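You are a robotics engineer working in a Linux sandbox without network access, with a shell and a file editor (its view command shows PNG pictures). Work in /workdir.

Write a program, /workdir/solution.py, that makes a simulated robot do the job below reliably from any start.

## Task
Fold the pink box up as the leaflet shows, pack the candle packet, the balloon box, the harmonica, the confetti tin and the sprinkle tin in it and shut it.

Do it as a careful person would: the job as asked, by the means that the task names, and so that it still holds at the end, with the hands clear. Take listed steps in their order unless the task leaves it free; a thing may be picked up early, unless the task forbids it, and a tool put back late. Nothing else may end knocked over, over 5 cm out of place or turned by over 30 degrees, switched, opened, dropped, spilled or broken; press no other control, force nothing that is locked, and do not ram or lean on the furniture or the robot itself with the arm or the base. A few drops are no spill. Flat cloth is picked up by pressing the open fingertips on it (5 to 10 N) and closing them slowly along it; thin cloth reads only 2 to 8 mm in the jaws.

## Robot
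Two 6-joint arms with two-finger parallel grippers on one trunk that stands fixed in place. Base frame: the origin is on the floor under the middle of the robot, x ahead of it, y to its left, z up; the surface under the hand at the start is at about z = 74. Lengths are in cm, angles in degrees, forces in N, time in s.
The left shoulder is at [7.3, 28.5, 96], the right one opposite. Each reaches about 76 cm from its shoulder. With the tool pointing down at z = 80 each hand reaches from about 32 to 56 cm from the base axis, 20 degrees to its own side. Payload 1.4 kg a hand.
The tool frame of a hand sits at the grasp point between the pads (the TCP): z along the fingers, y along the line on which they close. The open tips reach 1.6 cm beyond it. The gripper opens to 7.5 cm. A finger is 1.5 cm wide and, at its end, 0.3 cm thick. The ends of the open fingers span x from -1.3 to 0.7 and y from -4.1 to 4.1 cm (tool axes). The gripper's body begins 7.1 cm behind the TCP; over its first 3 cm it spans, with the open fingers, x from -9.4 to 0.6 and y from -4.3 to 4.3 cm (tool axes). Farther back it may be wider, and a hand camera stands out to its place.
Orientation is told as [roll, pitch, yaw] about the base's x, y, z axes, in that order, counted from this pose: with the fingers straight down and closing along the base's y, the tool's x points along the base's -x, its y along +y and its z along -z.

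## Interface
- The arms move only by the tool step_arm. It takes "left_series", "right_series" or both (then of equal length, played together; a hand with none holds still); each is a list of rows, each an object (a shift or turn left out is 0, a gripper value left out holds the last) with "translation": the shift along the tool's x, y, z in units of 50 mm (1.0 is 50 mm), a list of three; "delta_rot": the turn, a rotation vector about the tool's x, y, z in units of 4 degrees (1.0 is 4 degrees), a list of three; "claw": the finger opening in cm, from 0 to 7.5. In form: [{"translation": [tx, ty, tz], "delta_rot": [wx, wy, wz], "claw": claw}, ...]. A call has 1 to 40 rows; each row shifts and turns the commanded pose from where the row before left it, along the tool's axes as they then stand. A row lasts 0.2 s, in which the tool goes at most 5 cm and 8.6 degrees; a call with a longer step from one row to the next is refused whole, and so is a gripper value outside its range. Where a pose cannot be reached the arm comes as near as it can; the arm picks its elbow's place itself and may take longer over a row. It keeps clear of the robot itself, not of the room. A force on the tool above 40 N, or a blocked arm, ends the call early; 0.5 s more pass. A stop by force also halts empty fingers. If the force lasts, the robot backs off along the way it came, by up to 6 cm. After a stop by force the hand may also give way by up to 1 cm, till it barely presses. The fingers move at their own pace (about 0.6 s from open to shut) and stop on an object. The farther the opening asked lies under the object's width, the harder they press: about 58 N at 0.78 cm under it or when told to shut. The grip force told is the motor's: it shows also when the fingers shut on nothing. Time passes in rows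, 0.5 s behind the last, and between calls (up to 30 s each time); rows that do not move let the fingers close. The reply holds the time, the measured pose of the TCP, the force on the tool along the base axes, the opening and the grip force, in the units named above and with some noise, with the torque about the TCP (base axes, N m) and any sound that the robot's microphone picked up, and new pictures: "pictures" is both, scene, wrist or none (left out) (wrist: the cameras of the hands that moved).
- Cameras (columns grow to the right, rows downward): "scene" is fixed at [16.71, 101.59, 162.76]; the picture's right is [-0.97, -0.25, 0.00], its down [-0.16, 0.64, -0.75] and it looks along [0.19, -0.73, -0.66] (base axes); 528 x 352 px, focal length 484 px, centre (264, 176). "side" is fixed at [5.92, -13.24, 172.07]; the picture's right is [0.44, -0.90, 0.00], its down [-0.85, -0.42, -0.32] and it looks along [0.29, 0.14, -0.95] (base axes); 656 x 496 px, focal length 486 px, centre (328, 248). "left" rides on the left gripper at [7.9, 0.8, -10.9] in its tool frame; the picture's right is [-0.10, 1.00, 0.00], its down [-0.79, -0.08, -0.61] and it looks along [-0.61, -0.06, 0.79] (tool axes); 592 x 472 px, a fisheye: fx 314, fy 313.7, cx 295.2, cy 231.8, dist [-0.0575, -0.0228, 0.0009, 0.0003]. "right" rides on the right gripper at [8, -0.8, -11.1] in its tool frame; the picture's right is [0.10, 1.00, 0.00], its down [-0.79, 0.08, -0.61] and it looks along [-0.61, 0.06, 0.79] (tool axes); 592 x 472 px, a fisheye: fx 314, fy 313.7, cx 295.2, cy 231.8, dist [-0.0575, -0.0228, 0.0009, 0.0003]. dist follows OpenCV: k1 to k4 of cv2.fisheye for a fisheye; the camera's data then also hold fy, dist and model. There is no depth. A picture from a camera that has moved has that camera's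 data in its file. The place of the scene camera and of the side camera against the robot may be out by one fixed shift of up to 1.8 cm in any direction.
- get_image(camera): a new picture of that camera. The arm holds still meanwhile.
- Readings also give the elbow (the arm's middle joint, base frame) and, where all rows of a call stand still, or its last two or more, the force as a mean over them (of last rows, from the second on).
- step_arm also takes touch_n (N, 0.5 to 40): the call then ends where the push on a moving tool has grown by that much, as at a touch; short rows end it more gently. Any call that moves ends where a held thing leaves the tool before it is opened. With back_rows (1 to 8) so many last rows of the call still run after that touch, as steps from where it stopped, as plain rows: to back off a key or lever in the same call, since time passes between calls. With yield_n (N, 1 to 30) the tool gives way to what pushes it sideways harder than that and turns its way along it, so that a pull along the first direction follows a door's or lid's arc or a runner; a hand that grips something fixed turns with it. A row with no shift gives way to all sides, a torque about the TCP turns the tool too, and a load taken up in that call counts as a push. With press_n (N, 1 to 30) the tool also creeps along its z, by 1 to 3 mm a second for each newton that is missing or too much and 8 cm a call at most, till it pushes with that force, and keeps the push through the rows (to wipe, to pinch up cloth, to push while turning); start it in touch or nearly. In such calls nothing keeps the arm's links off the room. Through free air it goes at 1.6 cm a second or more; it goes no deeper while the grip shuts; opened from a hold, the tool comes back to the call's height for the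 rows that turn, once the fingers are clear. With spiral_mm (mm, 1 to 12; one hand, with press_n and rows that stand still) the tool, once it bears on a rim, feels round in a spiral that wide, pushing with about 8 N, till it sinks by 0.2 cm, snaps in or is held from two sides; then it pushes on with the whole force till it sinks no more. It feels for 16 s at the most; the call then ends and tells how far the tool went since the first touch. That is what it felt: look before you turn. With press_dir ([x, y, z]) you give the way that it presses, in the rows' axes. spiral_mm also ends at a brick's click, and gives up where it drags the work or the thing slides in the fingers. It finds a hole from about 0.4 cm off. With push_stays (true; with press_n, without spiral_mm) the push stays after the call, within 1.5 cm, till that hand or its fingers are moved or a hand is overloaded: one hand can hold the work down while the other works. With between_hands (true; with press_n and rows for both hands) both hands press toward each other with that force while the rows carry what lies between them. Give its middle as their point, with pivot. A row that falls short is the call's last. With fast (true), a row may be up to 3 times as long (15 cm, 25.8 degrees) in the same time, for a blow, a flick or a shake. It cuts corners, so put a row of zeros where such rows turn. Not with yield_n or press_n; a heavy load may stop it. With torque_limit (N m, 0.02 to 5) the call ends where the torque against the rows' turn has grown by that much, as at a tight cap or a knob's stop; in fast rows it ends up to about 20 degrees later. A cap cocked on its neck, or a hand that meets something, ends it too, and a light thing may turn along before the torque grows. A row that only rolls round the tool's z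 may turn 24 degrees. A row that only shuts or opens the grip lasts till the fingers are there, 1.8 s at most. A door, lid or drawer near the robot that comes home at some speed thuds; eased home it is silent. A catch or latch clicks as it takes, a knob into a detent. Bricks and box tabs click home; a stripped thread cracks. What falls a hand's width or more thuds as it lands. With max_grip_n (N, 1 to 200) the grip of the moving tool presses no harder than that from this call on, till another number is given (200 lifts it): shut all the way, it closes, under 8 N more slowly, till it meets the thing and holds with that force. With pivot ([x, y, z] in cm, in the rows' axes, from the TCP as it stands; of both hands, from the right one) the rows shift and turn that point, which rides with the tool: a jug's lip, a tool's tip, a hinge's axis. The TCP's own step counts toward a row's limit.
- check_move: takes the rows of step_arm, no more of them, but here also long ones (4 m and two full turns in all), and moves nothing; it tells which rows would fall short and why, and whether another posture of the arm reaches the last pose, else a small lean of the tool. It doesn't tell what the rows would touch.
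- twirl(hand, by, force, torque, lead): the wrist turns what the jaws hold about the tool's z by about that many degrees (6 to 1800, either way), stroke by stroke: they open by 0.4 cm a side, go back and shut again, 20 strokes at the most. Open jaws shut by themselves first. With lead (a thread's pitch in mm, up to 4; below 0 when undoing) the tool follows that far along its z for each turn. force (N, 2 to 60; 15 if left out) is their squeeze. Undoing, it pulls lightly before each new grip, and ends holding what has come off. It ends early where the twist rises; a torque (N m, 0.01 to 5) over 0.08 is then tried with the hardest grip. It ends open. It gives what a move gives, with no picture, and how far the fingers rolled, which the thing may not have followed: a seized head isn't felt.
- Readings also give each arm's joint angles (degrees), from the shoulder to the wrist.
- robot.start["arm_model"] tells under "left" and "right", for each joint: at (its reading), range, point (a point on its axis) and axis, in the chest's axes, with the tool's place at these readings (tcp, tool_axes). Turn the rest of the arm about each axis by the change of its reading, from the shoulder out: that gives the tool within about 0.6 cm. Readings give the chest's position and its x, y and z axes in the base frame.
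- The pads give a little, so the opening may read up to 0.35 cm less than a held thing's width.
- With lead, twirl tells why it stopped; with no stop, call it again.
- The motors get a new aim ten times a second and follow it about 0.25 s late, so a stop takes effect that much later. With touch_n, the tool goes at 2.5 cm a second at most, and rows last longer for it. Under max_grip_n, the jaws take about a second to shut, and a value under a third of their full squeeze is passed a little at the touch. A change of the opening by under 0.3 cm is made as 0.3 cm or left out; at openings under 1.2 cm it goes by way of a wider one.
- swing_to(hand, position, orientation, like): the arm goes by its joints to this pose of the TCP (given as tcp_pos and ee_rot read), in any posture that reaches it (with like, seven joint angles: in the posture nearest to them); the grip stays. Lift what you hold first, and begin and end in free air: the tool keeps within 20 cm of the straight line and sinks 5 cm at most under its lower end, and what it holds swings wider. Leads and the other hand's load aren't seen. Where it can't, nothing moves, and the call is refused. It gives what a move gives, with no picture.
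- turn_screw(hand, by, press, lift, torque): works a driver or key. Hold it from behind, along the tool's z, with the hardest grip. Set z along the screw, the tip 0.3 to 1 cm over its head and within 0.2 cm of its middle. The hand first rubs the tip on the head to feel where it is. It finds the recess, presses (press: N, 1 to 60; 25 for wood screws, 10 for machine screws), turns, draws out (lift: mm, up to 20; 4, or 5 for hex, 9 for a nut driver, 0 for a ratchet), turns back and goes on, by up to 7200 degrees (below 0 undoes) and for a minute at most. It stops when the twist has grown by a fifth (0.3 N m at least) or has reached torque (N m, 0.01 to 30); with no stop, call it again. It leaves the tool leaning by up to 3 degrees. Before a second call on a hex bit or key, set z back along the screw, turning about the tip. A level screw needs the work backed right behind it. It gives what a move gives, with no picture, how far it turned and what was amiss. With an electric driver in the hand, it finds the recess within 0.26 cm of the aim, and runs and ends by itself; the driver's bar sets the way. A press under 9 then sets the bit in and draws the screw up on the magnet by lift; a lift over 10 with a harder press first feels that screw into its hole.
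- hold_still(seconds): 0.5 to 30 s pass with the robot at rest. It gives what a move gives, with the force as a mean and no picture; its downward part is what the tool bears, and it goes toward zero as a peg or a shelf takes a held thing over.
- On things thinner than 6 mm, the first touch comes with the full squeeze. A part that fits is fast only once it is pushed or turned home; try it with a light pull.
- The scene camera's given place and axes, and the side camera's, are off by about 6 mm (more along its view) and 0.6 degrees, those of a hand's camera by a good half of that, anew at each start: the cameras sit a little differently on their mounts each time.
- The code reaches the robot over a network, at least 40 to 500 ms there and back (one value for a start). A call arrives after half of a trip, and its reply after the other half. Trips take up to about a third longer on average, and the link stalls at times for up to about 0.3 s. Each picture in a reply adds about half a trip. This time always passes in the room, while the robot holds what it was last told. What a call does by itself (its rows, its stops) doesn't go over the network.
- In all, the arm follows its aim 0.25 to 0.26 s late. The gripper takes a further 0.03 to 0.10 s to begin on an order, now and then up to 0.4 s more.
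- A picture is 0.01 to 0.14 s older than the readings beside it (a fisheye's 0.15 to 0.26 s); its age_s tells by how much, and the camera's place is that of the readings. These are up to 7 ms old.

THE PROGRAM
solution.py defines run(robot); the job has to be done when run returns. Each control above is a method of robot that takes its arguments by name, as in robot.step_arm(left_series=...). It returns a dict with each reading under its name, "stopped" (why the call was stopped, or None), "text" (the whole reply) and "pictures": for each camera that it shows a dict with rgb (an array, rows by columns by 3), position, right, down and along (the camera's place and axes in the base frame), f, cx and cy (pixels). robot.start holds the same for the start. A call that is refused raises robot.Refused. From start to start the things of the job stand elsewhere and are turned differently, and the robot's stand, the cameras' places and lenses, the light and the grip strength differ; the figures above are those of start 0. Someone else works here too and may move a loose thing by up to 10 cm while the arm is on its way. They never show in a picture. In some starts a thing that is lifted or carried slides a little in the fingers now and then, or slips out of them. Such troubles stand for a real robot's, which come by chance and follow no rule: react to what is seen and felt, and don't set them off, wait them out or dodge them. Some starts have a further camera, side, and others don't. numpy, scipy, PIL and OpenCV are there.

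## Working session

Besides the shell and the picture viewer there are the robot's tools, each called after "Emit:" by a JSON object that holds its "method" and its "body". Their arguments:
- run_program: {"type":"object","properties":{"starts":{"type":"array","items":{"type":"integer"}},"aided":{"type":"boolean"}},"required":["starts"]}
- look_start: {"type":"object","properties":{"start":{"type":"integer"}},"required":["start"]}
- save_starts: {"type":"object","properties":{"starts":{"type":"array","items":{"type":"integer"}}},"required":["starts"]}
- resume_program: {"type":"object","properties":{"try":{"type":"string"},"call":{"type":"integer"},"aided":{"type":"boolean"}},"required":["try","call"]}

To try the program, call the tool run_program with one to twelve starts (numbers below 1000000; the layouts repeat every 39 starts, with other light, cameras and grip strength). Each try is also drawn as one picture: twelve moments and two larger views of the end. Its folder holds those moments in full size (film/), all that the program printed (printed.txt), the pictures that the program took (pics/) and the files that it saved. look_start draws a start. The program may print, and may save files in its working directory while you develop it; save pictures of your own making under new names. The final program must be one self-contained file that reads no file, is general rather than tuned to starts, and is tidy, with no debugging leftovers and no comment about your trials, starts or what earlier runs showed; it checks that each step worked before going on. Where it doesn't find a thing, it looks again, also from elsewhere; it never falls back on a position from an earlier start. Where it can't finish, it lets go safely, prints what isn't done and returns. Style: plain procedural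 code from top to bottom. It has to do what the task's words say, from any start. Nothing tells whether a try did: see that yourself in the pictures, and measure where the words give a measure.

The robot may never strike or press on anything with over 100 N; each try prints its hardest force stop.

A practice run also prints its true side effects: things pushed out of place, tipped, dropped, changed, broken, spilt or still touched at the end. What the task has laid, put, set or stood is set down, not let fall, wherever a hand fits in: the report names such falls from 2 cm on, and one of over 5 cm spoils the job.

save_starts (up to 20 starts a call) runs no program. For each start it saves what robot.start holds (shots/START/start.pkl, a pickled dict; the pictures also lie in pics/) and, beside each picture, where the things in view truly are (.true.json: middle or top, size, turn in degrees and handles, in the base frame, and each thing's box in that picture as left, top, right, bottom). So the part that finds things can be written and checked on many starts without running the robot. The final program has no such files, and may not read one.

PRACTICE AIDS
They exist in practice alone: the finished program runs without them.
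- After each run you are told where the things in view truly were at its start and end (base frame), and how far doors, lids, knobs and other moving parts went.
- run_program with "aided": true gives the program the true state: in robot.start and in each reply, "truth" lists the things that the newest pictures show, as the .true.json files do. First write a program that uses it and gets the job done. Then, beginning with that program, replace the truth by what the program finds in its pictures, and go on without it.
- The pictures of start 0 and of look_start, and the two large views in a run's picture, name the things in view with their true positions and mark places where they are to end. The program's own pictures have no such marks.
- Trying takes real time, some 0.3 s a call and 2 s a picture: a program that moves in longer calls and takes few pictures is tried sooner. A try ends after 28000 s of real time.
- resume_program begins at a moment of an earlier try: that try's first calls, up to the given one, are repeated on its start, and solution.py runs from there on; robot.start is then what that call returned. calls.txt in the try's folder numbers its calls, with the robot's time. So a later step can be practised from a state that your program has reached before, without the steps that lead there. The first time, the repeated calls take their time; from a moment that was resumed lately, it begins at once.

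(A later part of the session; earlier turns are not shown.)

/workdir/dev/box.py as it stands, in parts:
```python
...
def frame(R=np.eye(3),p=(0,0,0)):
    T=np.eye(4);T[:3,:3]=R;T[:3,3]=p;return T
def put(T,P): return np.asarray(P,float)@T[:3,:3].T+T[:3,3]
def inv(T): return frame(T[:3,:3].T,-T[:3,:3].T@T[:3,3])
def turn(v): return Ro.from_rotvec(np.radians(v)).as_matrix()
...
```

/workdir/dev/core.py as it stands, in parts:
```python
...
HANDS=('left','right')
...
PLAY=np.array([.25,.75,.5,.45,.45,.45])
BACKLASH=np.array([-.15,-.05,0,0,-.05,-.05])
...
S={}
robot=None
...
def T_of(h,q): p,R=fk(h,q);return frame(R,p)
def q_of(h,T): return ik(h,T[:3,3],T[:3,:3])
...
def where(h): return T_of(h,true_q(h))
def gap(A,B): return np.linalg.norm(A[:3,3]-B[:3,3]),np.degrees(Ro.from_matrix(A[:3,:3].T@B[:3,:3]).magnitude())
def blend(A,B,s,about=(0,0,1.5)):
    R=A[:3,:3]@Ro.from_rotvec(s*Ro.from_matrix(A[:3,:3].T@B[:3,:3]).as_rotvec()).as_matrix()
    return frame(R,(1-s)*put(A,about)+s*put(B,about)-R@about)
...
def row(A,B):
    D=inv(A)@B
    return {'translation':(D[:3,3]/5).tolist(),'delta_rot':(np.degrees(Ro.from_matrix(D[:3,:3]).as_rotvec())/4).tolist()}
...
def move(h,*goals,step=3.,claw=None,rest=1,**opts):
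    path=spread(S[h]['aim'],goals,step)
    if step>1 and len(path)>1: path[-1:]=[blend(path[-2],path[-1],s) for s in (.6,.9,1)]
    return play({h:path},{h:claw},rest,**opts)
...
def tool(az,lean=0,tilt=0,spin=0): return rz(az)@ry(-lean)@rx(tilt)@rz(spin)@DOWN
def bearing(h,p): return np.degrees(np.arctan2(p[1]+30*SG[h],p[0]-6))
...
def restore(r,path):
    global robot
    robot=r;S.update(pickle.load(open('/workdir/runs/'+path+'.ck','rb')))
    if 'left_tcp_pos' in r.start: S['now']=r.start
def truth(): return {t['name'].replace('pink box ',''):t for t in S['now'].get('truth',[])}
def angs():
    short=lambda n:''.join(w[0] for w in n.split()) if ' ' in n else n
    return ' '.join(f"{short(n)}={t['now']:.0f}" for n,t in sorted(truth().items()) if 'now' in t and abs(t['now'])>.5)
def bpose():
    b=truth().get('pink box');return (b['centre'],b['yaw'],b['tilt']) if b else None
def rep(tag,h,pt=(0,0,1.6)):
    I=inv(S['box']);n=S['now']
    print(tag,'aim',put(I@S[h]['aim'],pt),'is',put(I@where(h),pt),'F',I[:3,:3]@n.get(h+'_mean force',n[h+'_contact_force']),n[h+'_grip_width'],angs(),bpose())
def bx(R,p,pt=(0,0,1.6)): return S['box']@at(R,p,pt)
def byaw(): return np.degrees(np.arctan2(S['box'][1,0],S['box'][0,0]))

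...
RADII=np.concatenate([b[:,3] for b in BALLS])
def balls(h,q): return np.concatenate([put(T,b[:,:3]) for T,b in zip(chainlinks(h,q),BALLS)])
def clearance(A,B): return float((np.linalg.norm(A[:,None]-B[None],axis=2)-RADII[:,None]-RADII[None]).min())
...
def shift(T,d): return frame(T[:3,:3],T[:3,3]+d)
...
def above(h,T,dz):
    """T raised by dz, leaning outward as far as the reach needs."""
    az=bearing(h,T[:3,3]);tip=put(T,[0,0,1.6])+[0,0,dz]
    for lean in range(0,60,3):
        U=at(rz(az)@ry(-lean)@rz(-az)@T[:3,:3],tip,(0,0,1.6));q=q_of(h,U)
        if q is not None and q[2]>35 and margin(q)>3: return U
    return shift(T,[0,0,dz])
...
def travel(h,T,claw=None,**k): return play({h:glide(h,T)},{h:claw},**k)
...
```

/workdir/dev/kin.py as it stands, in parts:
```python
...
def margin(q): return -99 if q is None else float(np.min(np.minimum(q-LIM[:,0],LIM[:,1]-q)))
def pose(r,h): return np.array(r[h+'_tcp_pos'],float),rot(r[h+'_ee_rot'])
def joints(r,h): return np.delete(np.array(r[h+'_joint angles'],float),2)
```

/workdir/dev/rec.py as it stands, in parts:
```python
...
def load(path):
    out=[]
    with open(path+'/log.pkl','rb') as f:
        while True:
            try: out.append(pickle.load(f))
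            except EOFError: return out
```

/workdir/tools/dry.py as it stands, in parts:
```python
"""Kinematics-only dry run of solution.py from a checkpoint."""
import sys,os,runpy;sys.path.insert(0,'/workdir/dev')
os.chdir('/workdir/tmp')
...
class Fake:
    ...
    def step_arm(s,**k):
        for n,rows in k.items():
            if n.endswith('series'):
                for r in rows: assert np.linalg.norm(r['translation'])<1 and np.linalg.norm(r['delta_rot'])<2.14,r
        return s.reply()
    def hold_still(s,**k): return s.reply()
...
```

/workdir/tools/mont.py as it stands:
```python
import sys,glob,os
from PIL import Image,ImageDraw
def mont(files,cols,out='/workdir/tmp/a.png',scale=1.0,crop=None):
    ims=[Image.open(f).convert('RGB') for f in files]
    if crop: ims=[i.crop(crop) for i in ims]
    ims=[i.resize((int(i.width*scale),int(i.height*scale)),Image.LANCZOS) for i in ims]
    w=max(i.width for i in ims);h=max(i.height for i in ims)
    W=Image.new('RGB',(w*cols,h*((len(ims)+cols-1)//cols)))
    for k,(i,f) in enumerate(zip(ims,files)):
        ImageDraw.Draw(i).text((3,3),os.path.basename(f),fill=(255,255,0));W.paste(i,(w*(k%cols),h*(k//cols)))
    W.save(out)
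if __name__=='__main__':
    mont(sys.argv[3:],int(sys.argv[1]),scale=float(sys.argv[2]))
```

```bash
cd /workdir; cat > solution.py <<'E'
import sys; sys.path.insert(0,'/workdir/dev')
from core import *; from rec import Rec
import core
np.set_printoptions(precision=2,suppress=True,linewidth=160,legacy='1.25')
def run(robot):
    restore(Rec(robot),'009_start35/cal')
    h='left';Y=0;X=-6.7
    def P(tilt,w,z,X=X): return bx(tool(-90,0,tilt),[X,Y,z],(-.2,w/2,1.6))
    pt=lambda:(-.2,S['now'][h+'_grip_width']/2,1.6)
    def r(tag):
        I=inv(S['box']);n=S['now'];W=I@where(h)
        print(tag,'in',put(W,pt())[::2],'out',put(W,np.array(pt())*[1,-1,1])[::2],'F',(I[:3,:3]@n[h+'_contact_force']).round(0),n[h+'_grip_width'],n[h+'_grasp_force'],angs(),bpose()[0][:2])
    D=-4.
    travel(h,P(3,7.5,5,-6.4));move(h,P(3,7.5,1.2,-6.4));move(h,P(3,7.5,D,-6.4),step=.5,pictures='both');r('down')
    move(h,P(2,6.3,D,-6.6),claw=0,rest=4,max_grip_n=9);r('squeeze')
    for phi in(0,3,6,10,15,20,25,30,30,25,15):
        w=S['now'][h+'_grip_width']
        move(h,P(-phi,w,D,-6.8),rest=1);r((phi,w))
    for w2 in (w+1,7.5):
        move(h,P(-phi,w2,-1.2,-7.8),claw=w2,rest=4);r('open')
    move(h,P(-phi,7.5,5),pictures='both');r('up')
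E
python tools/dry.py | grep '!!'
```

```text
(no output)
```

Emit:
{"method": "resume_program", "body": {"try": "009_start35", "call": 29, "aided": true}}

```text
start 35: the program ran to its end; ended at 107 s after 18 calls; force stops 0; side effects: none; picture: runs/018_start35/film.png
truly, at the start (base frame, cm): pink box middle [40.7, 4.7, 74.1], turned 14.0 degrees; candle packet middle [32.0, -19.2, 74.8], turned -130.0 degrees; pink box inside top [40.6, 4.9, 74.3], turned 14.0 degrees; balloon box middle [42.7, -21.8, 74.9], turned 4.0 degrees; harmonica middle [38.5, -31.6, 74.8], turned -1.0 degrees; confetti tin middle [59.4, -16.5, 74.8], turned 159.0 degrees; sprinkle tin middle [50.8, -19.1, 74.9], turned -72.0 degrees; pink box left side middle [29.4, 1.9, 74.1], turned to 0.0 degrees (shut 90.0, open 0.0); pink box left back ear middle [27.4, 10.2, 74.1], turned to 0.0 degrees (shut 90.0, open 0.0); pink box left front ear middle [31.6, -6.6, 74.1], turned to 0.0 degrees (shut 90.0, open 0.0); pink box back wall middle [38.6, 13.1, 74.1], turned to -0.0 degrees (shut 90.0, open 0.0); pink box front wall middle [42.8, -3.7, 74.1], turned to -0.0 degrees (shut 90.0, open 0.0); pink box left lid wing middle [26.2, 18.6, 74.1], turned to 0.0 degrees (shut 90.0, open 0.0); pink box wall top middle [43.3, -5.9, 74.1], turned to -0.0 degrees (shut 90.0, open 0.0); pink box inner wall middle [43.9, -8.1, 74.1], turned to 0.0 degrees (shut 90.0, open 0.0); pink box lid middle [36.6, 20.9, 74.1], turned to -0.0 degrees (shut 90.0, open 0.0)
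truly, at the end (base frame, cm): pink box middle [40.0, 4.3, 74.2], turned 14.0 degrees; candle packet middle [32.0, -19.2, 74.8], turned -130.0 degrees; pink box inside top [40.0, 4.4, 74.3], turned 14.0 degrees; balloon box middle [42.7, -21.8, 74.9], turned 4.0 degrees; harmonica middle [38.5, -31.6, 74.8], turned -1.0 degrees; confetti tin middle [59.4, -16.5, 74.8], turned 159.0 degrees; sprinkle tin middle [50.8, -19.1, 74.9], turned -72.0 degrees; pink box left side middle [28.7, 1.5, 74.3], turned to 3.5 degrees (shut 90.0, open 0.0); pink box left back ear middle [26.7, 9.9, 74.3], turned to 0.0 degrees (shut 90.0, open 0.0); pink box left front ear middle [30.8, -7.0, 74.3], turned to 0.0 degrees (shut 90.0, open 0.0); pink box back wall middle [38.0, 12.7, 74.2], turned to -0.0 degrees (shut 90.0, open 0.0); pink box front wall middle [42.0, -4.1, 74.2], turned to 0.0 degrees (shut 90.0, open 0.0); pink box wall top middle [42.6, -6.3, 74.2], turned to -0.0 degrees (shut 90.0, open 0.0); pink box inner wall middle [43.1, -8.5, 74.2], turned to -0.0 degrees (shut 90.0, open 0.0); pink box left lid wing middle [25.7, 18.3, 74.2], turned to 0.0 degrees (shut 90.0, open 0.0); pink box lid middle [36.1, 20.5, 74.1], turned to 0.0 degrees (shut 90.0, open 0.0)
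truly, parts that move: pink box left side turns from 90 (shut) to 0 (open) degrees: 0 at the start, 0 to 18.4 on the way, 3.5 at the end; pink box left back ear turns from 90 (shut) to 0 (open) degrees: 0 at the start, 0 to 0 on the way, 0 at the end; pink box left front ear turns from 90 (shut) to 0 (open) degrees: 0 at the start, 0 to 0 on the way, 0 at the end; pink box back wall turns from 90 (shut) to 0 (open) degrees: -0 at the start, -0 to -0 on the way, -0 at the end; pink box front wall turns from 90 (shut) to 0 (open) degrees: -0 at the start, -0 to -0 on the way, 0 at the end; pink box left lid wing turns from 90 (shut) to 0 (open) degrees: 0 at the start, 0 to 0 on the way, 0 at the end; pink box wall top turns from 90 (shut) to 0 (open) degrees: -0 at the start, -0 to -0 on the way, -0 at the end; pink box inner wall turns from 90 (shut) to 0 (open) degrees: 0 at the start, 0 to 0 on the way, -0 at the end
down in [-6.55  0.17] out [-14.03  -0.16] F [-0.  3. 25.] 7.49 0.0  [40.7, 4.7]
squeeze in [-6.97  0.09] out [-13.69  -0.12] F [-4.  2. 22.] 6.72 12.0  [40.6, 4.6]
(0, 6.72) in [-7.    0.07] out [-13.69  -0.09] F [-5.  2. 21.] 6.69 12.0  [40.6, 4.6]
(3, 6.69) in [-6.97  0.07] out [-13.65   0.26] F [-5.  1. 21.] 6.69 10.4 ls=6 [40.6, 4.6]
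(6, 6.69) in [-6.97  0.08] out [-13.6    0.61] F [-5.  2. 19.] 6.66 9.1 ls=11 [40.6, 4.6]
(10, 6.66) in [-6.96  0.12] out [-13.48   1.13] F [-5.  1. 19.] 6.59 5.8 ls=18 [40.6, 4.6]
(15, 6.59) in [-7.77  0.22] out [-10.01   0.75] F [ 2.  2. 15.] 2.3 0.1 ls=3 [40.1, 4.4]
(20, 2.3) in [-7.96  0.2 ] out [-7.96  0.2 ] F [ 2.  0. 15.] 0.0 40.7 ls=3 [39.8, 4.2]
(25, 0.0) in [-7.78  0.21] out [-7.78  0.21] F [-1.  1. 14.] 0.0 40.7 ls=3 [39.8, 4.2]
(30, 0.0) in [-7.82  0.23] out [-7.82  0.23] F [-0.  1. 13.] 0.0 41.0 ls=3 [39.8, 4.2]
(30, 0.0) in [-7.82  0.23] out [-7.82  0.23] F [-0.  1. 14.] 0.0 40.5 ls=3 [39.8, 4.2]
(25, 0.0) in [-7.78  0.2 ] out [-7.78  0.2 ] F [ 3. -1. 13.] 0.0 40.6 ls=3 [39.8, 4.2]
(15, 0.0) in [-7.76  0.14] out [-7.76  0.14] F [ 1. -1. 16.] 0.0 41.1 ls=3 [39.8, 4.2]
open in [-7.9   0.32] out [-8.86  0.59] F [ 2. -1.  6.] 0.99 0.1 ls=3 [39.9, 4.2]
open in [-7.78  0.3 ] out [-15.01   2.29] F [ 1. -2.  6.] 7.49 0.1 ls=4 [40.0, 4.3]
up in [-6.74  4.8 ] out [-13.97   6.75] F [-0.  0. -0.] 7.49 0.0 ls=4 [40.0, 4.3]
```

```bash
cd /workdir
cat > solution.py <<'E'
import sys; sys.path.insert(0,'/workdir/dev')
from core import *; from rec import Rec
import core
np.set_printoptions(precision=2,suppress=True,linewidth=160,legacy='1.25')
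def run(robot):
    restore(Rec(robot),'009_start35/cal')
    h='left';Y=0;X=-6.7
    def P(tilt,w,z,X=X): return bx(tool(-90,0,tilt),[X,Y,z],(-.2,w/2,1.6))
    pt=lambda:(-.2,S['now'][h+'_grip_width']/2,1.6)
    def r(tag):
        I=inv(S['box']);n=S['now'];W=I@where(h)
        print(tag,'in',put(W,pt())[::2],'out',put(W,np.array(pt())*[1,-1,1])[::2],'F',(I[:3,:3]@n[h+'_contact_force']).round(0),n[h+'_grip_width'],n[h+'_grasp_force'],angs(),bpose()[0][:2])
    D=-4.;X=-9.3
    travel(h,P(3,4.8,5,X),claw=4.8);move(h,P(3,4.8,1.2,X));move(h,P(3,4.8,D,X),step=.5,pictures='both');r('down')
    move(h,P(3,4.2,D,X),claw=3.9,rest=3);r('squeeze')
    for phi in(5,15,25,35,45):
        w=S['now'][h+'_grip_width']
        move(h,P(-phi,w,D,X),rest=1);r((phi,w))
    move(h,P(-phi,5,-1,X),claw=5,rest=3);r('open')
    move(h,P(-phi,7.5,2,X),P(0,7.5,2,-6.7),claw=7.5);r('up')
    D=-2.5;X=-7
    move(h,P(0,7.5,D,X),step=.6,pictures='wrist');r('down')
    for phi,w in[(0,6.2),(5,5.7),(10,5.2),(10,4.6),(10,4),(10,3.3),(10,2.6),(10,2),(10,1.4)]:
        move(h,P(-phi,w,D,X),claw=w,rest=2);r((phi,w))
    move(h,P(-phi,6,D,X),claw=6,rest=3,pictures='wrist');r('open')
    S['now']=robot.hold_still(seconds=10);r('wait')
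E
python tools/dry.py | grep '!!'
```

```text
  !! table leftTraceback (most recent call last):
  File "/workdir/tools/dry.py", line 28, in <module>
    runpy.run_path('/workdir/solution.py')['run'](Fake())
    ~~~~~~~~~~~~~~~~~~~~~~~~~~~~~~~~~~~~~~~~~~~~~^^^^^^^^
  File "/workdir/solution.py", line 20, in run
    move(h,P(-phi,7.5,2,X),P(0,7.5,2,-6.7),claw=7.5);r('up')
    ~~~~^^^^^^^^^^^^^^^^^^^^^^^^^^^^^^^^^^^^^^^^^^^^
  File "/workdir/dev/core.py", line 61, in move
    return play({h:path},{h:claw},rest,**opts)
  File "/workdir/dev/core.py", line 46, in play
    if margin(q)<0: raise RuntimeError(f'{h} cannot reach {np.round(T[:3,3],1)} {q}')
                    ^^^^^^^^^^^^^^^^^^^^^^^^^^^^^^^^^^^^^^^^^^^^^^^^^^^^^^^^^^^^^^^^^
RuntimeError: left cannot reach [30.1  2.1 77.8] [ 38.93  71.5   51.85  88.06  55.95 -47.49]
```

Emit:
{"method": "resume_program", "body": {"try": "009_start35", "call": 29, "aided": true}}

```text
start 35: the program crashed; ended at 96 s after 10 calls; force stops 0; side effects: bd box is still touched; picture: runs/019_start35/film.png
truly, at the start (base frame, cm): pink box middle [40.7, 4.7, 74.1], turned 14.0 degrees; candle packet middle [32.0, -19.2, 74.8], turned -130.0 degrees; pink box inside top [40.6, 4.9, 74.3], turned 14.0 degrees; balloon box middle [42.7, -21.8, 74.9], turned 4.0 degrees; harmonica middle [38.5, -31.6, 74.8], turned -1.0 degrees; confetti tin middle [59.4, -16.5, 74.8], turned 159.0 degrees; sprinkle tin middle [50.8, -19.1, 74.9], turned -72.0 degrees; pink box left side middle [29.4, 1.9, 74.1], turned to 0.0 degrees (shut 90.0, open 0.0); pink box left back ear middle [27.4, 10.2, 74.1], turned to 0.0 degrees (shut 90.0, open 0.0); pink box left front ear middle [31.6, -6.6, 74.1], turned to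 0.0 degrees (shut 90.0, open 0.0); pink box back wall middle [38.6, 13.1, 74.1], turned to -0.0 degrees (shut 90.0, open 0.0); pink box front wall middle [42.8, -3.7, 74.1], turned to -0.0 degrees (shut 90.0, open 0.0); pink box left lid wing middle [26.2, 18.6, 74.1], turned to 0.0 degrees (shut 90.0, open 0.0); pink box wall top middle [43.3, -5.9, 74.1], turned to -0.0 degrees (shut 90.0, open 0.0); pink box inner wall middle [43.9, -8.1, 74.1], turned to 0.0 degrees (shut 90.0, open 0.0); pink box lid middle [36.6, 20.9, 74.1], turned to -0.0 degrees (shut 90.0, open 0.0)
truly, at the end (base frame, cm): pink box middle [40.4, 4.3, 74.1], turned 13.0 degrees; candle packet middle [32.0, -19.2, 74.8], turned -130.0 degrees; pink box inside top [40.4, 4.5, 74.3], turned 13.0 degrees; balloon box middle [42.7, -21.8, 74.9], turned 4.0 degrees; harmonica middle [38.5, -31.6, 74.8], turned -1.0 degrees; confetti tin middle [59.4, -16.5, 74.8], turned 159.0 degrees; sprinkle tin middle [50.8, -19.1, 74.9], turned -72.0 degrees; pink box left side middle [29.1, 1.6, 74.2], turned to 1.4 degrees (shut 90.0, open 0.0); pink box left back ear middle [27.2, 9.9, 74.2], turned to 0.1 degrees (shut 90.0, open 0.0); pink box left front ear middle [31.2, -6.9, 74.2], turned to 0.1 degrees (shut 90.0, open 0.0); pink box back wall middle [38.4, 12.7, 74.1], turned to 0.0 degrees (shut 90.0, open 0.0); pink box front wall middle [42.4, -4.1, 74.2], turned to 0.1 degrees (shut 90.0, open 0.0); pink box wall top middle [43.0, -6.3, 74.2], turned to -0.0 degrees (shut 90.0, open 0.0); pink box inner wall middle [43.5, -8.5, 74.2], turned to -0.0 degrees (shut 90.0, open 0.0); pink box left lid wing middle [26.1, 18.4, 74.2], turned to 0.0 degrees (shut 90.0, open 0.0); pink box lid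 middle [36.5, 20.6, 74.1], turned to 0.0 degrees (shut 90.0, open 0.0)
truly, parts that move: pink box left side turns from 90 (shut) to 0 (open) degrees: 0 at the start, 0 to 8.2 on the way, 1.4 at the end; pink box left back ear turns from 90 (shut) to 0 (open) degrees: 0 at the start, 0 to 0.1 on the way, 0.1 at the end; pink box left front ear turns from 90 (shut) to 0 (open) degrees: 0 at the start, 0 to 0.1 on the way, 0.1 at the end; pink box back wall turns from 90 (shut) to 0 (open) degrees: -0 at the start, -0 to 0.1 on the way, 0 at the end; pink box front wall turns from 90 (shut) to 0 (open) degrees: -0 at the start, -0 to 0.1 on the way, 0.1 at the end; pink box left lid wing turns from 90 (shut) to 0 (open) degrees: 0 at the start, 0 to 0 on the way, 0 at the end; pink box wall top turns from 90 (shut) to 0 (open) degrees: -0 at the start, -0 to -0 on the way, -0 at the end; pink box inner wall turns from 90 (shut) to 0 (open) degrees: 0 at the start, 0 to 0 on the way, -0 at the end
down in [-9.46  0.08] out [-14.26  -0.15] F [-2.  3. 26.] 4.8 0.0  [40.7, 4.7]
squeeze in [-9.73  0.1 ] out [-13.75  -0.11] F [-5.  2. 23.] 4.03 7.1  [40.5, 4.6]
(5, 4.03) in [-9.71  0.14] out [-13.7    0.46] F [-5.  2. 22.] 4.0 6.0 ls=8 [40.5, 4.6]
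(15, 4.0) in [-9.74  0.19] out [-13.43   1.24] F [-1.  1. 19.] 3.84 0.1 ls=1 [40.5, 4.6]
(25, 3.84) in [-9.78  0.26] out [-13.2   2. ] F [ 1.  1. 17.] 3.84 0.0 ls=1 [40.5, 4.6]
(35, 3.84) in [-9.85  0.32] out [-12.88   2.68] F [ 1.  0. 14.] 3.84 0.0 ls=1 [40.5, 4.6]
(45, 3.84) in [-9.83  0.41] out [-12.37   3.15] F [-7. 12. 22.] 3.74 0.1 ls=1 [40.6, 4.5]
open in [-9.87  0.63] out [-13.28   4.3 ] F [ 2. -1.  4.] 5.02 0.0 ls=1 [40.4, 4.3]
Traceback (most recent call last):
  File "solution.py", line 20, in run
    move(h,P(-phi,7.5,2,X),P(0,7.5,2,-6.7),claw=7.5);r('up')
    ~~~~^^^^^^^^^^^^^^^^^^^^^^^^^^^^^^^^^^^^^^^^^^^^
  File "/workdir/dev/core.py", line 61, in move
    return play({h:path},{h:claw},rest,**opts)
  File "/workdir/dev/core.py", line 46, in play
    if margin(q)<0: raise RuntimeError(f'{h} cannot reach {np.round(T[:3,3],1)} {q}')
                    ^^^^^^^^^^^^^^^^^^^^^^^^^^^^^^^^^^^^^^^^^^^^^^^^^^^^^^^^^^^^^^^^^
RuntimeError: left cannot reach [30.1  2.1 77.8] [ 38.93  71.5   51.85  88.06  55.95 -47.49]
```

```bash
cd /workdir; cat > tools/stiff.py <<'E'
import sys;sys.path.insert(0,'/workdir/dev')
from core import *;from rec import load
np.set_printoptions(precision=2,suppress=True,linewidth=160)
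D=[]
for run in ['010','015','016','017','018','019','014']:
    S0=pickle.load(open('/workdir/runs/009_start35/cal.ck','rb'));cmd={h:S0[h]['cmd'] for h in HANDS}
    try: L=load(f'/workdir/runs/{run}_start35')
    except Exception as e: continue
    for n,a,r in L[1:]:
        if n!='step_arm': continue
        if r['stopped'] or any('out of reach' in k for k in r): break
        for h in HANDS:
            if h+'_series' not in a: continue
            for w in a[h+'_series']: cmd[h]=cmd[h]@frame(turn(4*np.array(w['delta_rot'])),5*np.array(w['translation']))
            q=ik(h,*pose(r,h));J=jac(h,q);J[:3]/=100
            tau=J.T@np.r_[r[h+'_contact_force'],r[h+'_moment']]
            D.append(np.r_[q-q_of(h,cmd[h]),tau])
D=np.array(D);print(len(D))
for j in range(6):
    k=np.polyfit(D[:,j],D[:,6+j],1);print(j,'Nm/deg',k,'Nm/rad',k[0]*57.3,'res',np.std(D[:,6+j]-np.polyval(k,D[:,j])),'range',D[:,j].min(),D[:,j].max())
E
python tools/stiff.py
```

```text
85
0 Nm/deg [ 1.08 -0.01] Nm/rad 62.07751783320861 res 0.2648555877505202 range -0.5592365557218173 2.0814282785886107
1 Nm/deg [ 1.14 -0.22] Nm/rad 65.37307509985474 res 1.00506303043629 range -6.116332448887576 1.3023662163114338
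2 Nm/deg [ 0.92 -0.53] Nm/rad 52.59883120561945 res 0.5116945520697105 range -2.2771239953881093 3.3332965335964033
3 Nm/deg [0.18 0.24] Nm/rad 10.238234390277706 res 0.5795694117635 range -1.9430757103620948 8.782288725673986
4 Nm/deg [ 0.14 -0.04] Nm/rad 8.065182644289829 res 0.15701953684389308 range -4.215067092615811 2.570862849136404
5 Nm/deg [0.15 0.01] Nm/rad 8.75426500164306 res 0.05585029614163813 range -0.44307563864553146 4.023042730927152
```

```bash
cd /workdir; cat > tools/stiff.py <<'E'
import sys;sys.path.insert(0,'/workdir/dev')
from core import *;from rec import load
np.set_printoptions(precision=2,suppress=True,linewidth=160)
D=[]
for run in ['010','015','016','017','018','014']:
    S0=pickle.load(open('/workdir/runs/009_start35/cal.ck','rb'));cmd={h:S0[h]['cmd'] for h in HANDS}
    try: L=load(f'/workdir/runs/{run}_start35')
    except Exception as e: continue
    for n,a,r in L[1:]:
        if n!='step_arm': continue
        if r['stopped'] or any('out of reach' in k for k in r): break
        for h in HANDS:
            if h+'_series' not in a: continue
            for w in a[h+'_series']: cmd[h]=cmd[h]@frame(turn(4*np.array(w['delta_rot'])),5*np.array(w['translation']))
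            q=ik(h,*pose(r,h));J=jac(h,q);J[:3]/=100
            tau=J.T@np.r_[r[h+'_contact_force'],r[h+'_moment']]
            D.append(np.r_[q-q_of(h,cmd[h]),tau])
            if len(D)%5==0: print(run,D[-1][:6],D[-1][6:],r[h+'_contact_force'],r[h+'_moment'])
E
python tools/stiff.py
```

```text
015 [-0.15 -2.97 -0.71  3.12 -0.39  0.2 ] [-0.34 -3.41 -0.91  1.05  0.01 -0.02] [-0.7, 2.2, 11.4] [-0.15, 0.37, 0.01]
015 [ 0.78 -2.46 -0.15  2.94 -0.49  0.83] [ 0.54 -2.26 -0.3   0.92 -0.09  0.13] [-2.9, 1.1, 7.5] [-0.02, -0.24, -0.01]
015 [-0.32 -0.73 -0.56  3.31 -1.77  0.37] [-0.32 -2.2  -1.44 -0.11 -0.14  0.01] [2.4, -1.3, 4.6] [-0.02, -0.11, -0.01]
016 [-0.14 -3.46 -0.64  3.44 -0.43  0.21] [-0.42 -4.   -1.24  1.06  0.01 -0.04] [-0.4, 2.2, 13.0] [-0.19, 0.43, 0.0]
016 [ 0.58 -2.69 -0.18  2.95 -0.4   1.14] [ 0.97 -2.26 -0.36  1.01 -0.49  0.25] [-3.3, -0.3, 7.4] [0.02, -0.14, 0.02]
016 [-0.11 -1.24 -0.86  3.66 -2.3   0.29] [ 0.13 -2.9  -1.67  0.08 -0.2   0.04] [0.9, -1.4, 7.1] [-0.04, -0.06, -0.02]
017 [-0.18 -0.94 -0.09  0.22 -0.27  0.17] [-0.04 -0.25 -0.03  0.11  0.03 -0.  ] [-0.1, 0.3, 0.9] [0.0, 0.01, 0.0]
017 [ 2.02 -5.79 -0.94  8.12  0.36  1.28] [ 1.99 -7.   -2.2   1.7  -0.06  0.18] [-6.4, -0.3, 21.5] [0.09, -0.58, -0.14]
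017 [ 0.89 -5.18 -1.17  7.79 -1.75  1.77] [ 0.61 -5.77 -1.74  1.74 -0.39  0.33] [-2.9, 0.7, 17.3] [0.02, -0.3, 0.02]
017 [-0.23 -2.98 -1.89  8.28 -4.22  1.33] [-0.22 -5.93 -2.81  0.89 -0.57  0.25] [2.2, -1.6, 14.9] [-0.02, -0.15, 0.02]
018 [-0.27 -0.91  0.76 -0.   -0.5   0.29] [-0.27 -0.17  0.32  0.41  0.11  0.  ] [-0.4, 1.5, 1.2] [0.01, 0.03, 0.01]
018 [ 1.34 -5.48 -1.17  7.06  2.45  1.04] [ 1.57 -7.02 -2.34  1.54  0.27  0.14] [-5.3, 0.1, 21.1] [0.14, -0.71, -0.13]
018 [ 0.23 -4.31 -1.28  6.97 -2.17  1.75] [ 0.18 -4.71 -1.35  1.67 -0.63  0.3 ] [-1.1, 0.4, 13.5] [-0.06, 0.04, 0.01]
018 [-0.49 -0.79 -1.34  1.99 -0.48  0.1 ] [-0.34 -2.36 -1.41  0.02  0.03  0.01] [1.7, -0.5, 5.6] [-0.01, -0.01, 0.01]
014 [-0.12 -2.99 -0.2   2.69 -0.24 -0.3 ] [-0.2  -2.85 -1.09  0.54 -0.16  0.03] [-0.6, -1.0, 6.6] [-0.03, 0.02, 0.04]
```

```bash
cd /workdir; python - <<'E'
import re
s=open('dev/core.py').read()
s+='''
STIFF=np.radians([80,80,80,10,10,10.])
def sag(h,T,force,point=(0,0,1.5)):
    """Joint deflection that a force exerted at a point of the tool takes."""
    J=jac(h,q_of(h,T));return J.T@np.r_[force,np.cross(T[:3,:3]@point,force)]/100/STIFF*1
def go(h,T=None,push=(0,0,0),claw=None,step=3.,rows=1,point=(0,0,1.5),joint=False):
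    """Queues rows that take a hand to T, where it exerts the force push (base axes)."""
    a=S[h];A=a['aim'];T=A if T is None else T;s0=a.get('sag',np.zeros(6));qa,qb=q_of(h,A),q_of(h,T)
    if margin(qb)<0: raise RuntimeError(f'{h} cannot reach {np.round(T[:3,3],1)} {qb}')
    s1=sag(h,T,np.asarray(push,float),np.asarray(point,float))
    pose_at=(lambda s:T_of(h,qa+(qb-qa)*s)) if joint else (lambda s:blend(A,T,s))
    fine=[pose_at(s) for s in np.linspace(0,1,9)]
    n=max(rows,int(np.ceil(8*max(max(d/step,t/5.5) for d,t in map(gap,fine,fine[1:])))),int(np.ceil(np.abs(s1-s0).max()/2.5)))
    steps=[i/n for i in range(1,n+1)] if step<2 or n<3 else [*[i/n for i in range(1,n)],1-.4/n,1-.1/n,1]
    c0=a['claw'];q0=qa+s0
    for s in steps:
        q=q_of(h,pose_at(s))
        if margin(q)<0: raise RuntimeError(f'{h} cannot pass {np.round(pose_at(s)[:3,3],1)} {q}')
        q=q+s0+(s1-s0)*s;a['lead']=np.clip(a['lead']+6*(q-q0),-PLAY,PLAY);q0=q
        C=T_of(h,q-a['off']+a['lead']*(1-BACKLASH/PLAY));d,t=gap(a['cmd'],C);k=int(max(d/4.9,t/8.4))+1;B=a['cmd']
        for i in range(k):
            X=blend(B,C,(i+1)/k,(0,0,0));a.setdefault('rows',[]).append(row(a['cmd'],X));a['cmd']=X
        if claw is not None: a['rows'][-1]['claw']=a['claw']=float(np.clip(claw if step>=2 else c0+(claw-c0)*s,0,7.5))
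    a['aim'],a['sag'],a['way']=T,s1,a['lead']/PLAY
def wait(h,n=1): S[h].setdefault('rows',[]).extend({} for _ in range(n))
def send(rest=1,**opts):
    rows={h:S[h].pop('rows') for h in HANDS if S[h].get('rows')};n=max(map(len,rows.values()))+rest
    for i in range(0,n,40):
        S['now']=robot.step_arm(**{h+'_series':(r+[{'translation':[0,0,0]}]*n)[i:min(n,i+40)] for h,r in rows.items()},**(opts if i+40>=n else {k:v for k,v in opts.items() if k!='pictures'}))
        short=[v for k,v in S['now'].items() if 'out of reach' in k]
        if S['now']['stopped'] or short: raise RuntimeError(f"STOP {S['now']['stopped']} {short}")
def bdir(v): return S['box'][:3,:3]@np.asarray(v,float)
def say(tag,h=None,pt=(0,0,1.6)):
    I=inv(S['box']);n=S['now'];b=bpose()
    print(tag,*([] if h is None else [put(I@where(h),pt),'F',(I[:3,:3]@n[h+'_contact_force']).round(0),n[h+'_grip_width'],n[h+'_grasp_force']]),angs(),*([] if not b else [put(I,b[0])[:2].round(1),round(b[1]-byaw())]))
'''
s=s.replace("J=jac(h,q_of(h,T));return J.T@np.r_[force,np.cross(T[:3,:3]@point,force)]/100/STIFF*1","J=jac(h,q_of(h,T));return J.T@np.r_[force,np.cross(T[:3,:3]@point,force)]/100/STIFF")
s=s.replace("extend({} for _ in range(n))","extend({'translation':[0,0,0]} for _ in range(n))")
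open('dev/core.py','w').write(s)
s=open('tools/dry.py').read()
s=s.replace("np.linalg.norm(r['delta_rot'])","np.linalg.norm(r.get('delta_rot',0))")
open('tools/dry.py','w').write(s)
E
cat > solution.py <<'E'
import sys; sys.path.insert(0,'/workdir/dev')
from core import *; from rec import Rec
np.set_printoptions(precision=2,suppress=True,linewidth=160,legacy='1.25')
def run(robot):
    restore(Rec(robot),'009_start35/cal')
    H=bx(tool(bearing('left',put(S['box'],[5,2,0]))-byaw(),10,0,0),[5,2,.27],(-.2,0,1.6))
    go('left',above('left',H,7),claw=0,joint=True);go('left',shift(H,[0,0,1]));go('left',H,step=.5);go('left',push=bdir([-2,0,-22]));send();say('hold','left')
    h='right';pt=(-.2,3.75,1.6);Y=-3
    def P(x,z,tilt): return bx(tool(90,0,tilt),[x,Y,z],pt)
    go(h,P(-14.5,6,-10),joint=True);send(pictures='both')
    for tilt,F in[(-10,3),(-10,5),(-10,8)]:
        go(h,P(-14.3,1,tilt));go(h,P(-14.3,0,tilt),step=.5,push=[0,0,-3],point=pt);go(h,P(-13.55,0,tilt),step=.4,push=bdir([F+1,0,-3]),point=pt);send();say(('push',tilt,F),h,pt)
        for th in(6,12,18,24,32):
            a=np.radians(th);go(h,P(-9.65-3.9*np.cos(a),3.9*np.sin(a),tilt),step=.3,push=bdir([F,0,1]),point=pt);send();say(th,h,pt)
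        if truth().get('left side',{}).get('now',0)>20: break
        go(h,P(-14.3,2,tilt));send()
    for th in (32,50,70,90,100,110,120):
        a=np.radians(th);x,z=-9.65-3.9*np.cos(a),3.9*np.sin(a)
        if th>60: x,z=-9.65-2.8*np.cos(a)-.15*np.sin(a),2.8*np.sin(a)
        go(h,P(x,z,tilt),step=.4,push=bdir([2,0,0]),point=pt);send();say(th,h,pt)
        go(h,P(x-1.8,z-.3,tilt),step=.6);send();say('  back')
    S['now']=robot.hold_still(seconds=10);say('wait')
E
python tools/dry.py | grep -E '!!|Error'
```

```text
(no output)
```

Emit:
{"method": "resume_program", "body": {"try": "009_start35", "call": 29, "aided": true}}

```text
start 35: the program crashed; ended at 129 s after 30 calls; force stops 0; side effects: bd box is still touched; picture: runs/020_start35/film.png
truly, at the start (base frame, cm): pink box middle [40.7, 4.7, 74.1], turned 14.0 degrees; candle packet middle [32.0, -19.2, 74.8], turned -130.0 degrees; pink box inside top [40.6, 4.9, 74.3], turned 14.0 degrees; balloon box middle [42.7, -21.8, 74.9], turned 4.0 degrees; harmonica middle [38.5, -31.6, 74.8], turned -1.0 degrees; confetti tin middle [59.4, -16.5, 74.8], turned 159.0 degrees; sprinkle tin middle [50.8, -19.1, 74.9], turned -72.0 degrees; pink box left side middle [29.4, 1.9, 74.1], turned to 0.0 degrees (shut 90.0, open 0.0); pink box left back ear middle [27.4, 10.2, 74.1], turned to 0.0 degrees (shut 90.0, open 0.0); pink box left front ear middle [31.6, -6.6, 74.1], turned to 0.0 degrees (shut 90.0, open 0.0); pink box back wall middle [38.6, 13.1, 74.1], turned to -0.0 degrees (shut 90.0, open 0.0); pink box front wall middle [42.8, -3.7, 74.1], turned to -0.0 degrees (shut 90.0, open 0.0); pink box left lid wing middle [26.2, 18.6, 74.1], turned to 0.0 degrees (shut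 90.0, open 0.0); pink box wall top middle [43.3, -5.9, 74.1], turned to -0.0 degrees (shut 90.0, open 0.0); pink box inner wall middle [43.9, -8.1, 74.1], turned to 0.0 degrees (shut 90.0, open 0.0); pink box lid middle [36.6, 20.9, 74.1], turned to -0.0 degrees (shut 90.0, open 0.0)
truly, at the end (base frame, cm): pink box middle [40.7, 4.7, 74.1], turned 14.0 degrees; candle packet middle [32.0, -19.2, 74.8], turned -130.0 degrees; pink box inside top [40.7, 4.9, 74.3], turned 14.0 degrees; balloon box middle [42.7, -21.8, 74.9], turned 4.0 degrees; harmonica middle [38.5, -31.6, 74.8], turned -1.0 degrees; confetti tin middle [59.4, -16.5, 74.8], turned 159.0 degrees; sprinkle tin middle [50.8, -19.1, 74.9], turned -72.0 degrees; pink box left side middle [29.5, 1.8, 74.1], turned to -0.0 degrees (shut 90.0, open 0.0); pink box left front ear middle [31.7, -6.6, 74.2], turned to 0.0 degrees (shut 90.0, open 0.0); pink box right side middle [52.0, 7.6, 74.2], turned to 0.0 degrees (shut 90.0, open 0.0); pink box back wall middle [38.6, 13.1, 74.2], turned to 0.0 degrees (shut 90.0, open 0.0); pink box right back ear middle [49.8, 15.9, 74.2], turned to 0.0 degrees (shut 90.0, open 0.0); pink box front wall middle [42.9, -3.6, 74.2], turned to 0.0 degrees (shut 90.0, open 0.0); pink box wall top middle [43.4, -5.9, 74.2], turned to -0.0 degrees (shut 90.0, open 0.0); pink box left back ear middle [27.4, 10.1, 74.2], turned to 0.0 degrees (shut 90.0, open 0.0); pink box inner wall middle [44.0, -8.0, 74.2], turned to -0.0 degrees (shut 90.0, open 0.0)
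truly, parts that move: pink box left side turns from 90 (shut) to 0 (open) degrees: 0 at the start, 0 to 7.8 on the way, -0 at the end; pink box left back ear turns from 90 (shut) to 0 (open) degrees: 0 at the start, 0 to 0 on the way, 0 at the end; pink box left front ear turns from 90 (shut) to 0 (open) degrees: 0 at the start, 0 to 0 on the way, 0 at the end; pink box back wall turns from 90 (shut) to 0 (open) degrees: -0 at the start, -0 to -0 on the way, 0 at the end; pink box front wall turns from 90 (shut) to 0 (open) degrees: -0 at the start, -0 to -0 on the way, 0 at the end; pink box left lid wing turns from 90 (shut) to 0 (open) degrees: 0 at the start, 0 to 0 on the way, 0 at the end; pink box wall top turns from 90 (shut) to 0 (open) degrees: -0 at the start, -0 to -0 on the way, -0 at the end; pink box inner wall turns from 90 (shut) to 0 (open) degrees: 0 at the start, 0 to 0 on the way, -0 at the end
hold [ 4.22  2.21 -0.04] F [ 2.  1. 24.] 0.0 36.4  [0.6 0.3] 1
('push', -10, 3) [-13.22  -3.02   0.16] F [-6. -1.  3.] 7.49 0.1  [0.6 0.3] 1
6 [-13.13  -3.13   0.4 ] F [-3. -1. -2.] 7.49 0.1 ls=2 [0.6 0.3] 1
12 [-12.32  -2.67   0.75] F [-0.  0. -2.] 7.49 0.0 ls=1 [0.6 0.3] 1
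18 [-11.44  -2.31   1.79] F [-0.  1. -0.] 7.49 0.0 ls=1 [0.6 0.3] 1
24 [-11.36  -2.29   2.05] F [-0. -0. -0.] 7.49 0.1 ls=1 [0.6 0.3] 1
32 [-10.98  -2.21   2.55] F [-1.  0. -1.] 7.49 0.0 ls=1 [0.6 0.3] 1
('push', -10, 5) [-13.11  -2.78   0.16] F [-7. -0.  5.] 7.49 0.0  [0.6 0.3] 1
6 [-13.02  -2.91   0.31] F [-3. -0. -2.] 7.49 0.6 ls=2 [0.6 0.3] 1
12 [-13.07  -2.83   0.59] F [-4.  1. -2.] 7.49 0.5 ls=6 [0.6 0.3] 1
18 [-13.08  -2.82   0.78] F [-5.  1. -3.] 7.49 0.0 ls=8 [0.6 0.3] 1
24 [-10.03  -1.95   2.58] F [-1. -0.  1.] 7.49 0.0  [0.6 0.3] 1
32 [-10.01  -1.95   2.59] F [-0.  0. -0.] 7.49 0.1  [0.6 0.3] 1
('push', -10, 8) [-13.    -2.86   0.17] F [-11.  -2.   3.] 7.49 0.1  [0.6 0.3] 1
6 [-12.89  -2.96   0.39] F [-8. -2. -1.] 7.49 0.4 ls=2 [0.6 0.3] 1
12 [-12.95  -2.87   0.54] F [-7. -1. -2.] 7.49 0.2 ls=5 [0.6 0.3] 1
18 [-12.96  -2.84   0.55] F [-8.  0. -2.] 7.49 0.4 ls=5 [0.6 0.3] 1
24 [-12.95  -2.85   0.57] F [-7. -1. -2.] 7.49 0.2 ls=5 [0.6 0.3] 1
32 [-12.95  -2.85   0.58] F [-7. -1. -2.] 7.49 0.1 ls=5 [0.7 0.3] 1
32 [-12.27  -2.59   0.52] F [-1. -1. -0.] 7.49 0.0  [0.7 0.3] 1
  back  [0.7 0.3] 1
50 [-11.52  -2.56   1.34] F [-1. -0. -0.] 7.49 0.1  [0.6 0.3] 1
  back  [0.6 0.3] 1
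70 [-10.32  -2.45   1.12] F [-1. -0.  0.] 7.49 0.0  [0.6 0.3] 1
  back  [0.6 0.3] 1
Traceback (most recent call last):
  File "solution.py", line 20, in run
    go(h,P(x,z,tilt),step=.4,push=bdir([2,0,0]),point=pt);send();say(th,h,pt)
                                                          ~~~~^^
  File "/workdir/dev/core.py", line 192, in send
    if S['now']['stopped'] or short: raise RuntimeError(f"STOP {S['now']['stopped']} {short}")
                                     ^^^^^^^^^^^^^^^^^^^^^^^^^^^^^^^^^^^^^^^^^^^^^^^^^^^^^^^^^
RuntimeError: STOP None ['row 6 (row 6: the arm would meet the other arm; short by 0.6 cm and 0.0 degrees)']
```

```bash
cd /workdir; cat > /tmp/a.py <<'E'
import sys;sys.path.insert(0,'/workdir/dev')
from core import *;from rec import load
np.set_printoptions(precision=2,suppress=True,linewidth=160)
S0=pickle.load(open('/workdir/runs/009_start35/cal.ck','rb'));cmd={h:S0[h]['cmd'] for h in HANDS}
L=load('/workdir/runs/020_start35')
for i,(n,a,r) in enumerate(L[1:]):
    for h in HANDS:
        for w in a.get(h+'_series',[]): cmd[h]=cmd[h]@frame(turn(4*np.array(w.get('delta_rot',[0,0,0]))),5*np.array(w['translation']))
    q=ik(h,*pose(r,h));c=clearance(balls('left',joints(r,'left')),balls('right',joints(r,'right')))
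    if 14<i<26: print(i,q-q_of(h,cmd[h]),round(c,1),[ (k,v) for k,v in r.items() if 'allow' in k])
print(L[20][2]['text'])
A,B=balls('left',joints(r,'left')),balls('right',joints(r,'right'))
D=np.linalg.norm(A[:,None]-B[None],axis=2)-RADII[:,None]-RADII[None];print(np.unravel_index(D.argmin(),D.shape),D.min())
E
python /tmp/a.py
```

```text
15 [-0.04  1.12  0.8  -1.31  0.27 -0.39] 3.5 [("right joints allow a turn about the tool's z of", [170.0, -70.0])]
16 [ 2.   -0.46  3.38  8.24 -4.74  2.52] 2.0 [("right joints allow a turn about the tool's z of", [0.0, -60.0])]
17 [ 1.1   1.47  3.26  5.89 -4.24  1.91] 1.9 [("right joints allow a turn about the tool's z of", [0.0, -60.0])]
18 [ 1.75  1.96  3.08  5.86 -4.11  2.24] 1.9 [("right joints allow a turn about the tool's z of", [0.0, -60.0])]
19 [ 2.02  2.35  3.45  5.1  -3.92  2.34] 1.9 [("right joints allow a turn about the tool's z of", [0.0, -60.0])]
20 [ 2.15  2.66  3.92  4.33 -3.74  2.47] 1.9 [("right joints allow a turn about the tool's z of", [0.0, -60.0])]
21 [ 2.41  2.94  4.72  3.3  -3.68  2.72] 1.9 [("right joints allow a turn about the tool's z of", [0.0, -60.0])]
22 [ 0.87  2.58  1.57 -3.97  1.02  0.45] 3.5 [("right joints allow a turn about the tool's z of", [170.0, -70.0])]
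23 [ 1.14  0.92  2.77 -3.18 -0.08  1.12] 1.5 [("right joints allow a turn about the tool's z of", [20.0, -60.0])]
24 [ 0.5   2.61  0.81 -4.69  1.08  0.11] 3.3 [("right joints allow a turn about the tool's z of", [170.0, -70.0])]
25 [ 1.09  1.09  2.62 -3.82 -0.26  1.41] 0.9 [("right joints allow a turn about the tool's z of", [10.0, -60.0])]
time_s: 110.9
left_tcp_pos: [43.88, 7.71, 75.54]
left_ee_rot: [-0.9, -9.1, -25.9]
left_contact_force: [2.2, 1.7, 23.3]
left_moment: [0.04, -0.01, -0.01]
left_grip_width: 0.0
left_grasp_force: 36.4
left_joint angles: [30.0, 51.2, 0.0, 82.4, 37.2, 89.7, 4.0]
left_elbow: [25.6, 18.69, 112.51]
right_tcp_pos: [31.71, 0.22, 77.23]
right_ee_rot: [-13.1, -2.1, 106.3]
right_contact_force: [-7.5, -1.7, -1.9]
right_moment: [0.02, 0.07, 0.0]
right_grip_width: 7.49
right_grasp_force: 0.4
right_joint angles: [57.3, 37.5, 0.0, 105.9, 25.3, 97.0, -49.4]
right_elbow: [15.8, -14.82, 116.91]
right joints allow a turn about the tool's z of: [0.0, -60.0]
chest position: [-0.05, -0.01, 95.99]
chest axes: [[1.0, 0.0, 0.0004], [0.0, 1.0, 0.0001], [-0.0004, -0.0001, 1.0]]
(np.int64(18), np.int64(12)) 0.02937907710296095
```

```bash
cd /workdir; ls runs/020_start35/film; python tools/mont.py 2 1.2 runs/020_start35/film/08* runs/020_start35/film/11*
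```

```text
00_70s.png
01_80s.png
02_85s.png
03_85s.png
04_91s.png
05_97s.png
06_103s.png
07_110s.png
08_117s.png
09_117s.png
10_125s.png
11_129s.png
```

View /workdir/tmp/a.png

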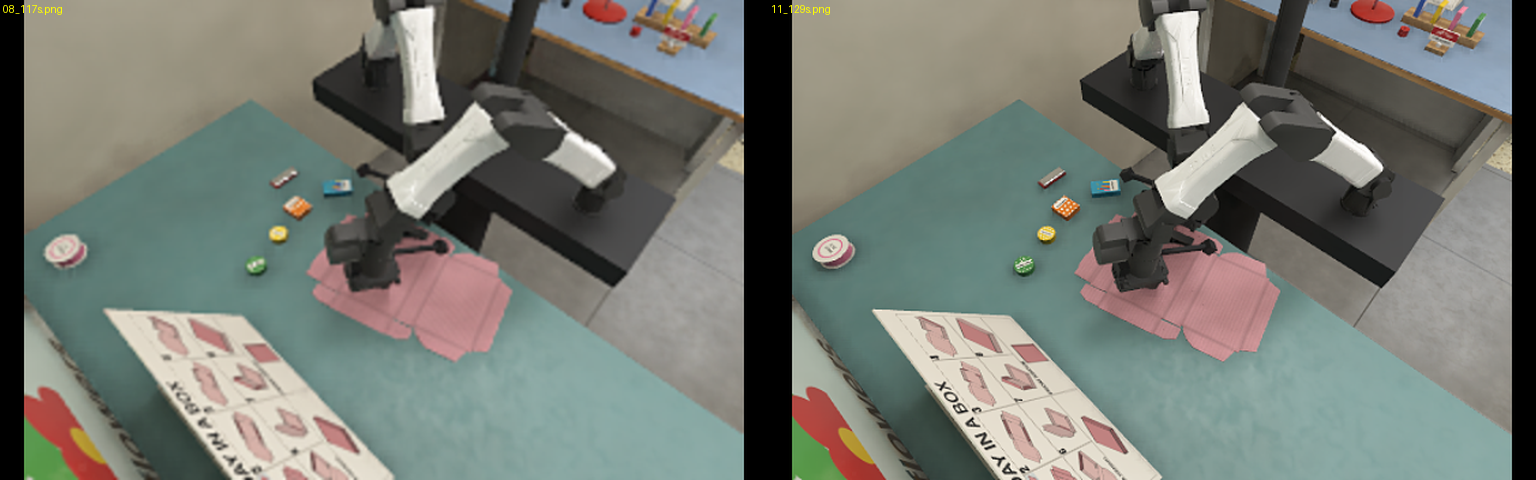

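```bash
cd /workdir
cat > solution.py <<'E'
import sys; sys.path.insert(0,'/workdir/dev')
from core import *; from rec import Rec
np.set_printoptions(precision=2,suppress=True,linewidth=160,legacy='1.25')
def run(robot):
    restore(Rec(robot),'009_start35/cal')
    h='left';Y=0;X=-6.6;N=26
    def P(tilt,w,z=.2,X=X,N=N,lat=0,**k):
        pt=(-.2,w/2,1.6);go(h,bx(tool(-90,0,tilt),[X,Y,z],pt),push=bdir([lat,0,-N]),point=pt,claw=w,**k)
    def r(tag):
        w=S['now'][h+'_grip_width'];print(put(inv(S['box'])@where(h),(-.2,-w/2,1.6))[::2],end=' ');say(tag,h,(-.2,w/2,1.6))
    P(3.5,7.5,5,N=0,joint=True);P(3.5,7.5,1,N=0);P(3.5,7.5,N=0,step=.5);P(3.5,7.5,step=.5);send(pictures='both');r('down')
    P(3.5,6.4,X=-6.9,step=.5,rows=2);send();r('squeeze')
    P(-2,6.4,X=-6.9,step=.9,lat=3);P(-27,4.4,X=-7.8,step=.9,rows=5,lat=3);send();r('lift')
    P(-27,3.8,X=-7.8,step=.9,N=18);send();r('more')
    for w in(3.2,2.6,2.,1.4):
        P(-22,w,X=-8,step=.9,N=15);send();r(w)
        P(-22,w+1.6,X=-8,step=.9,N=15);send();r('   open')
    P(-22,7,X=-8,step=.9,N=15);send(pictures='wrist');r('   open')
    S['now']=robot.hold_still(seconds=10);r('wait')
E
python tools/dry.py | grep -E '!!|Error'
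```

```text
(no output)
```

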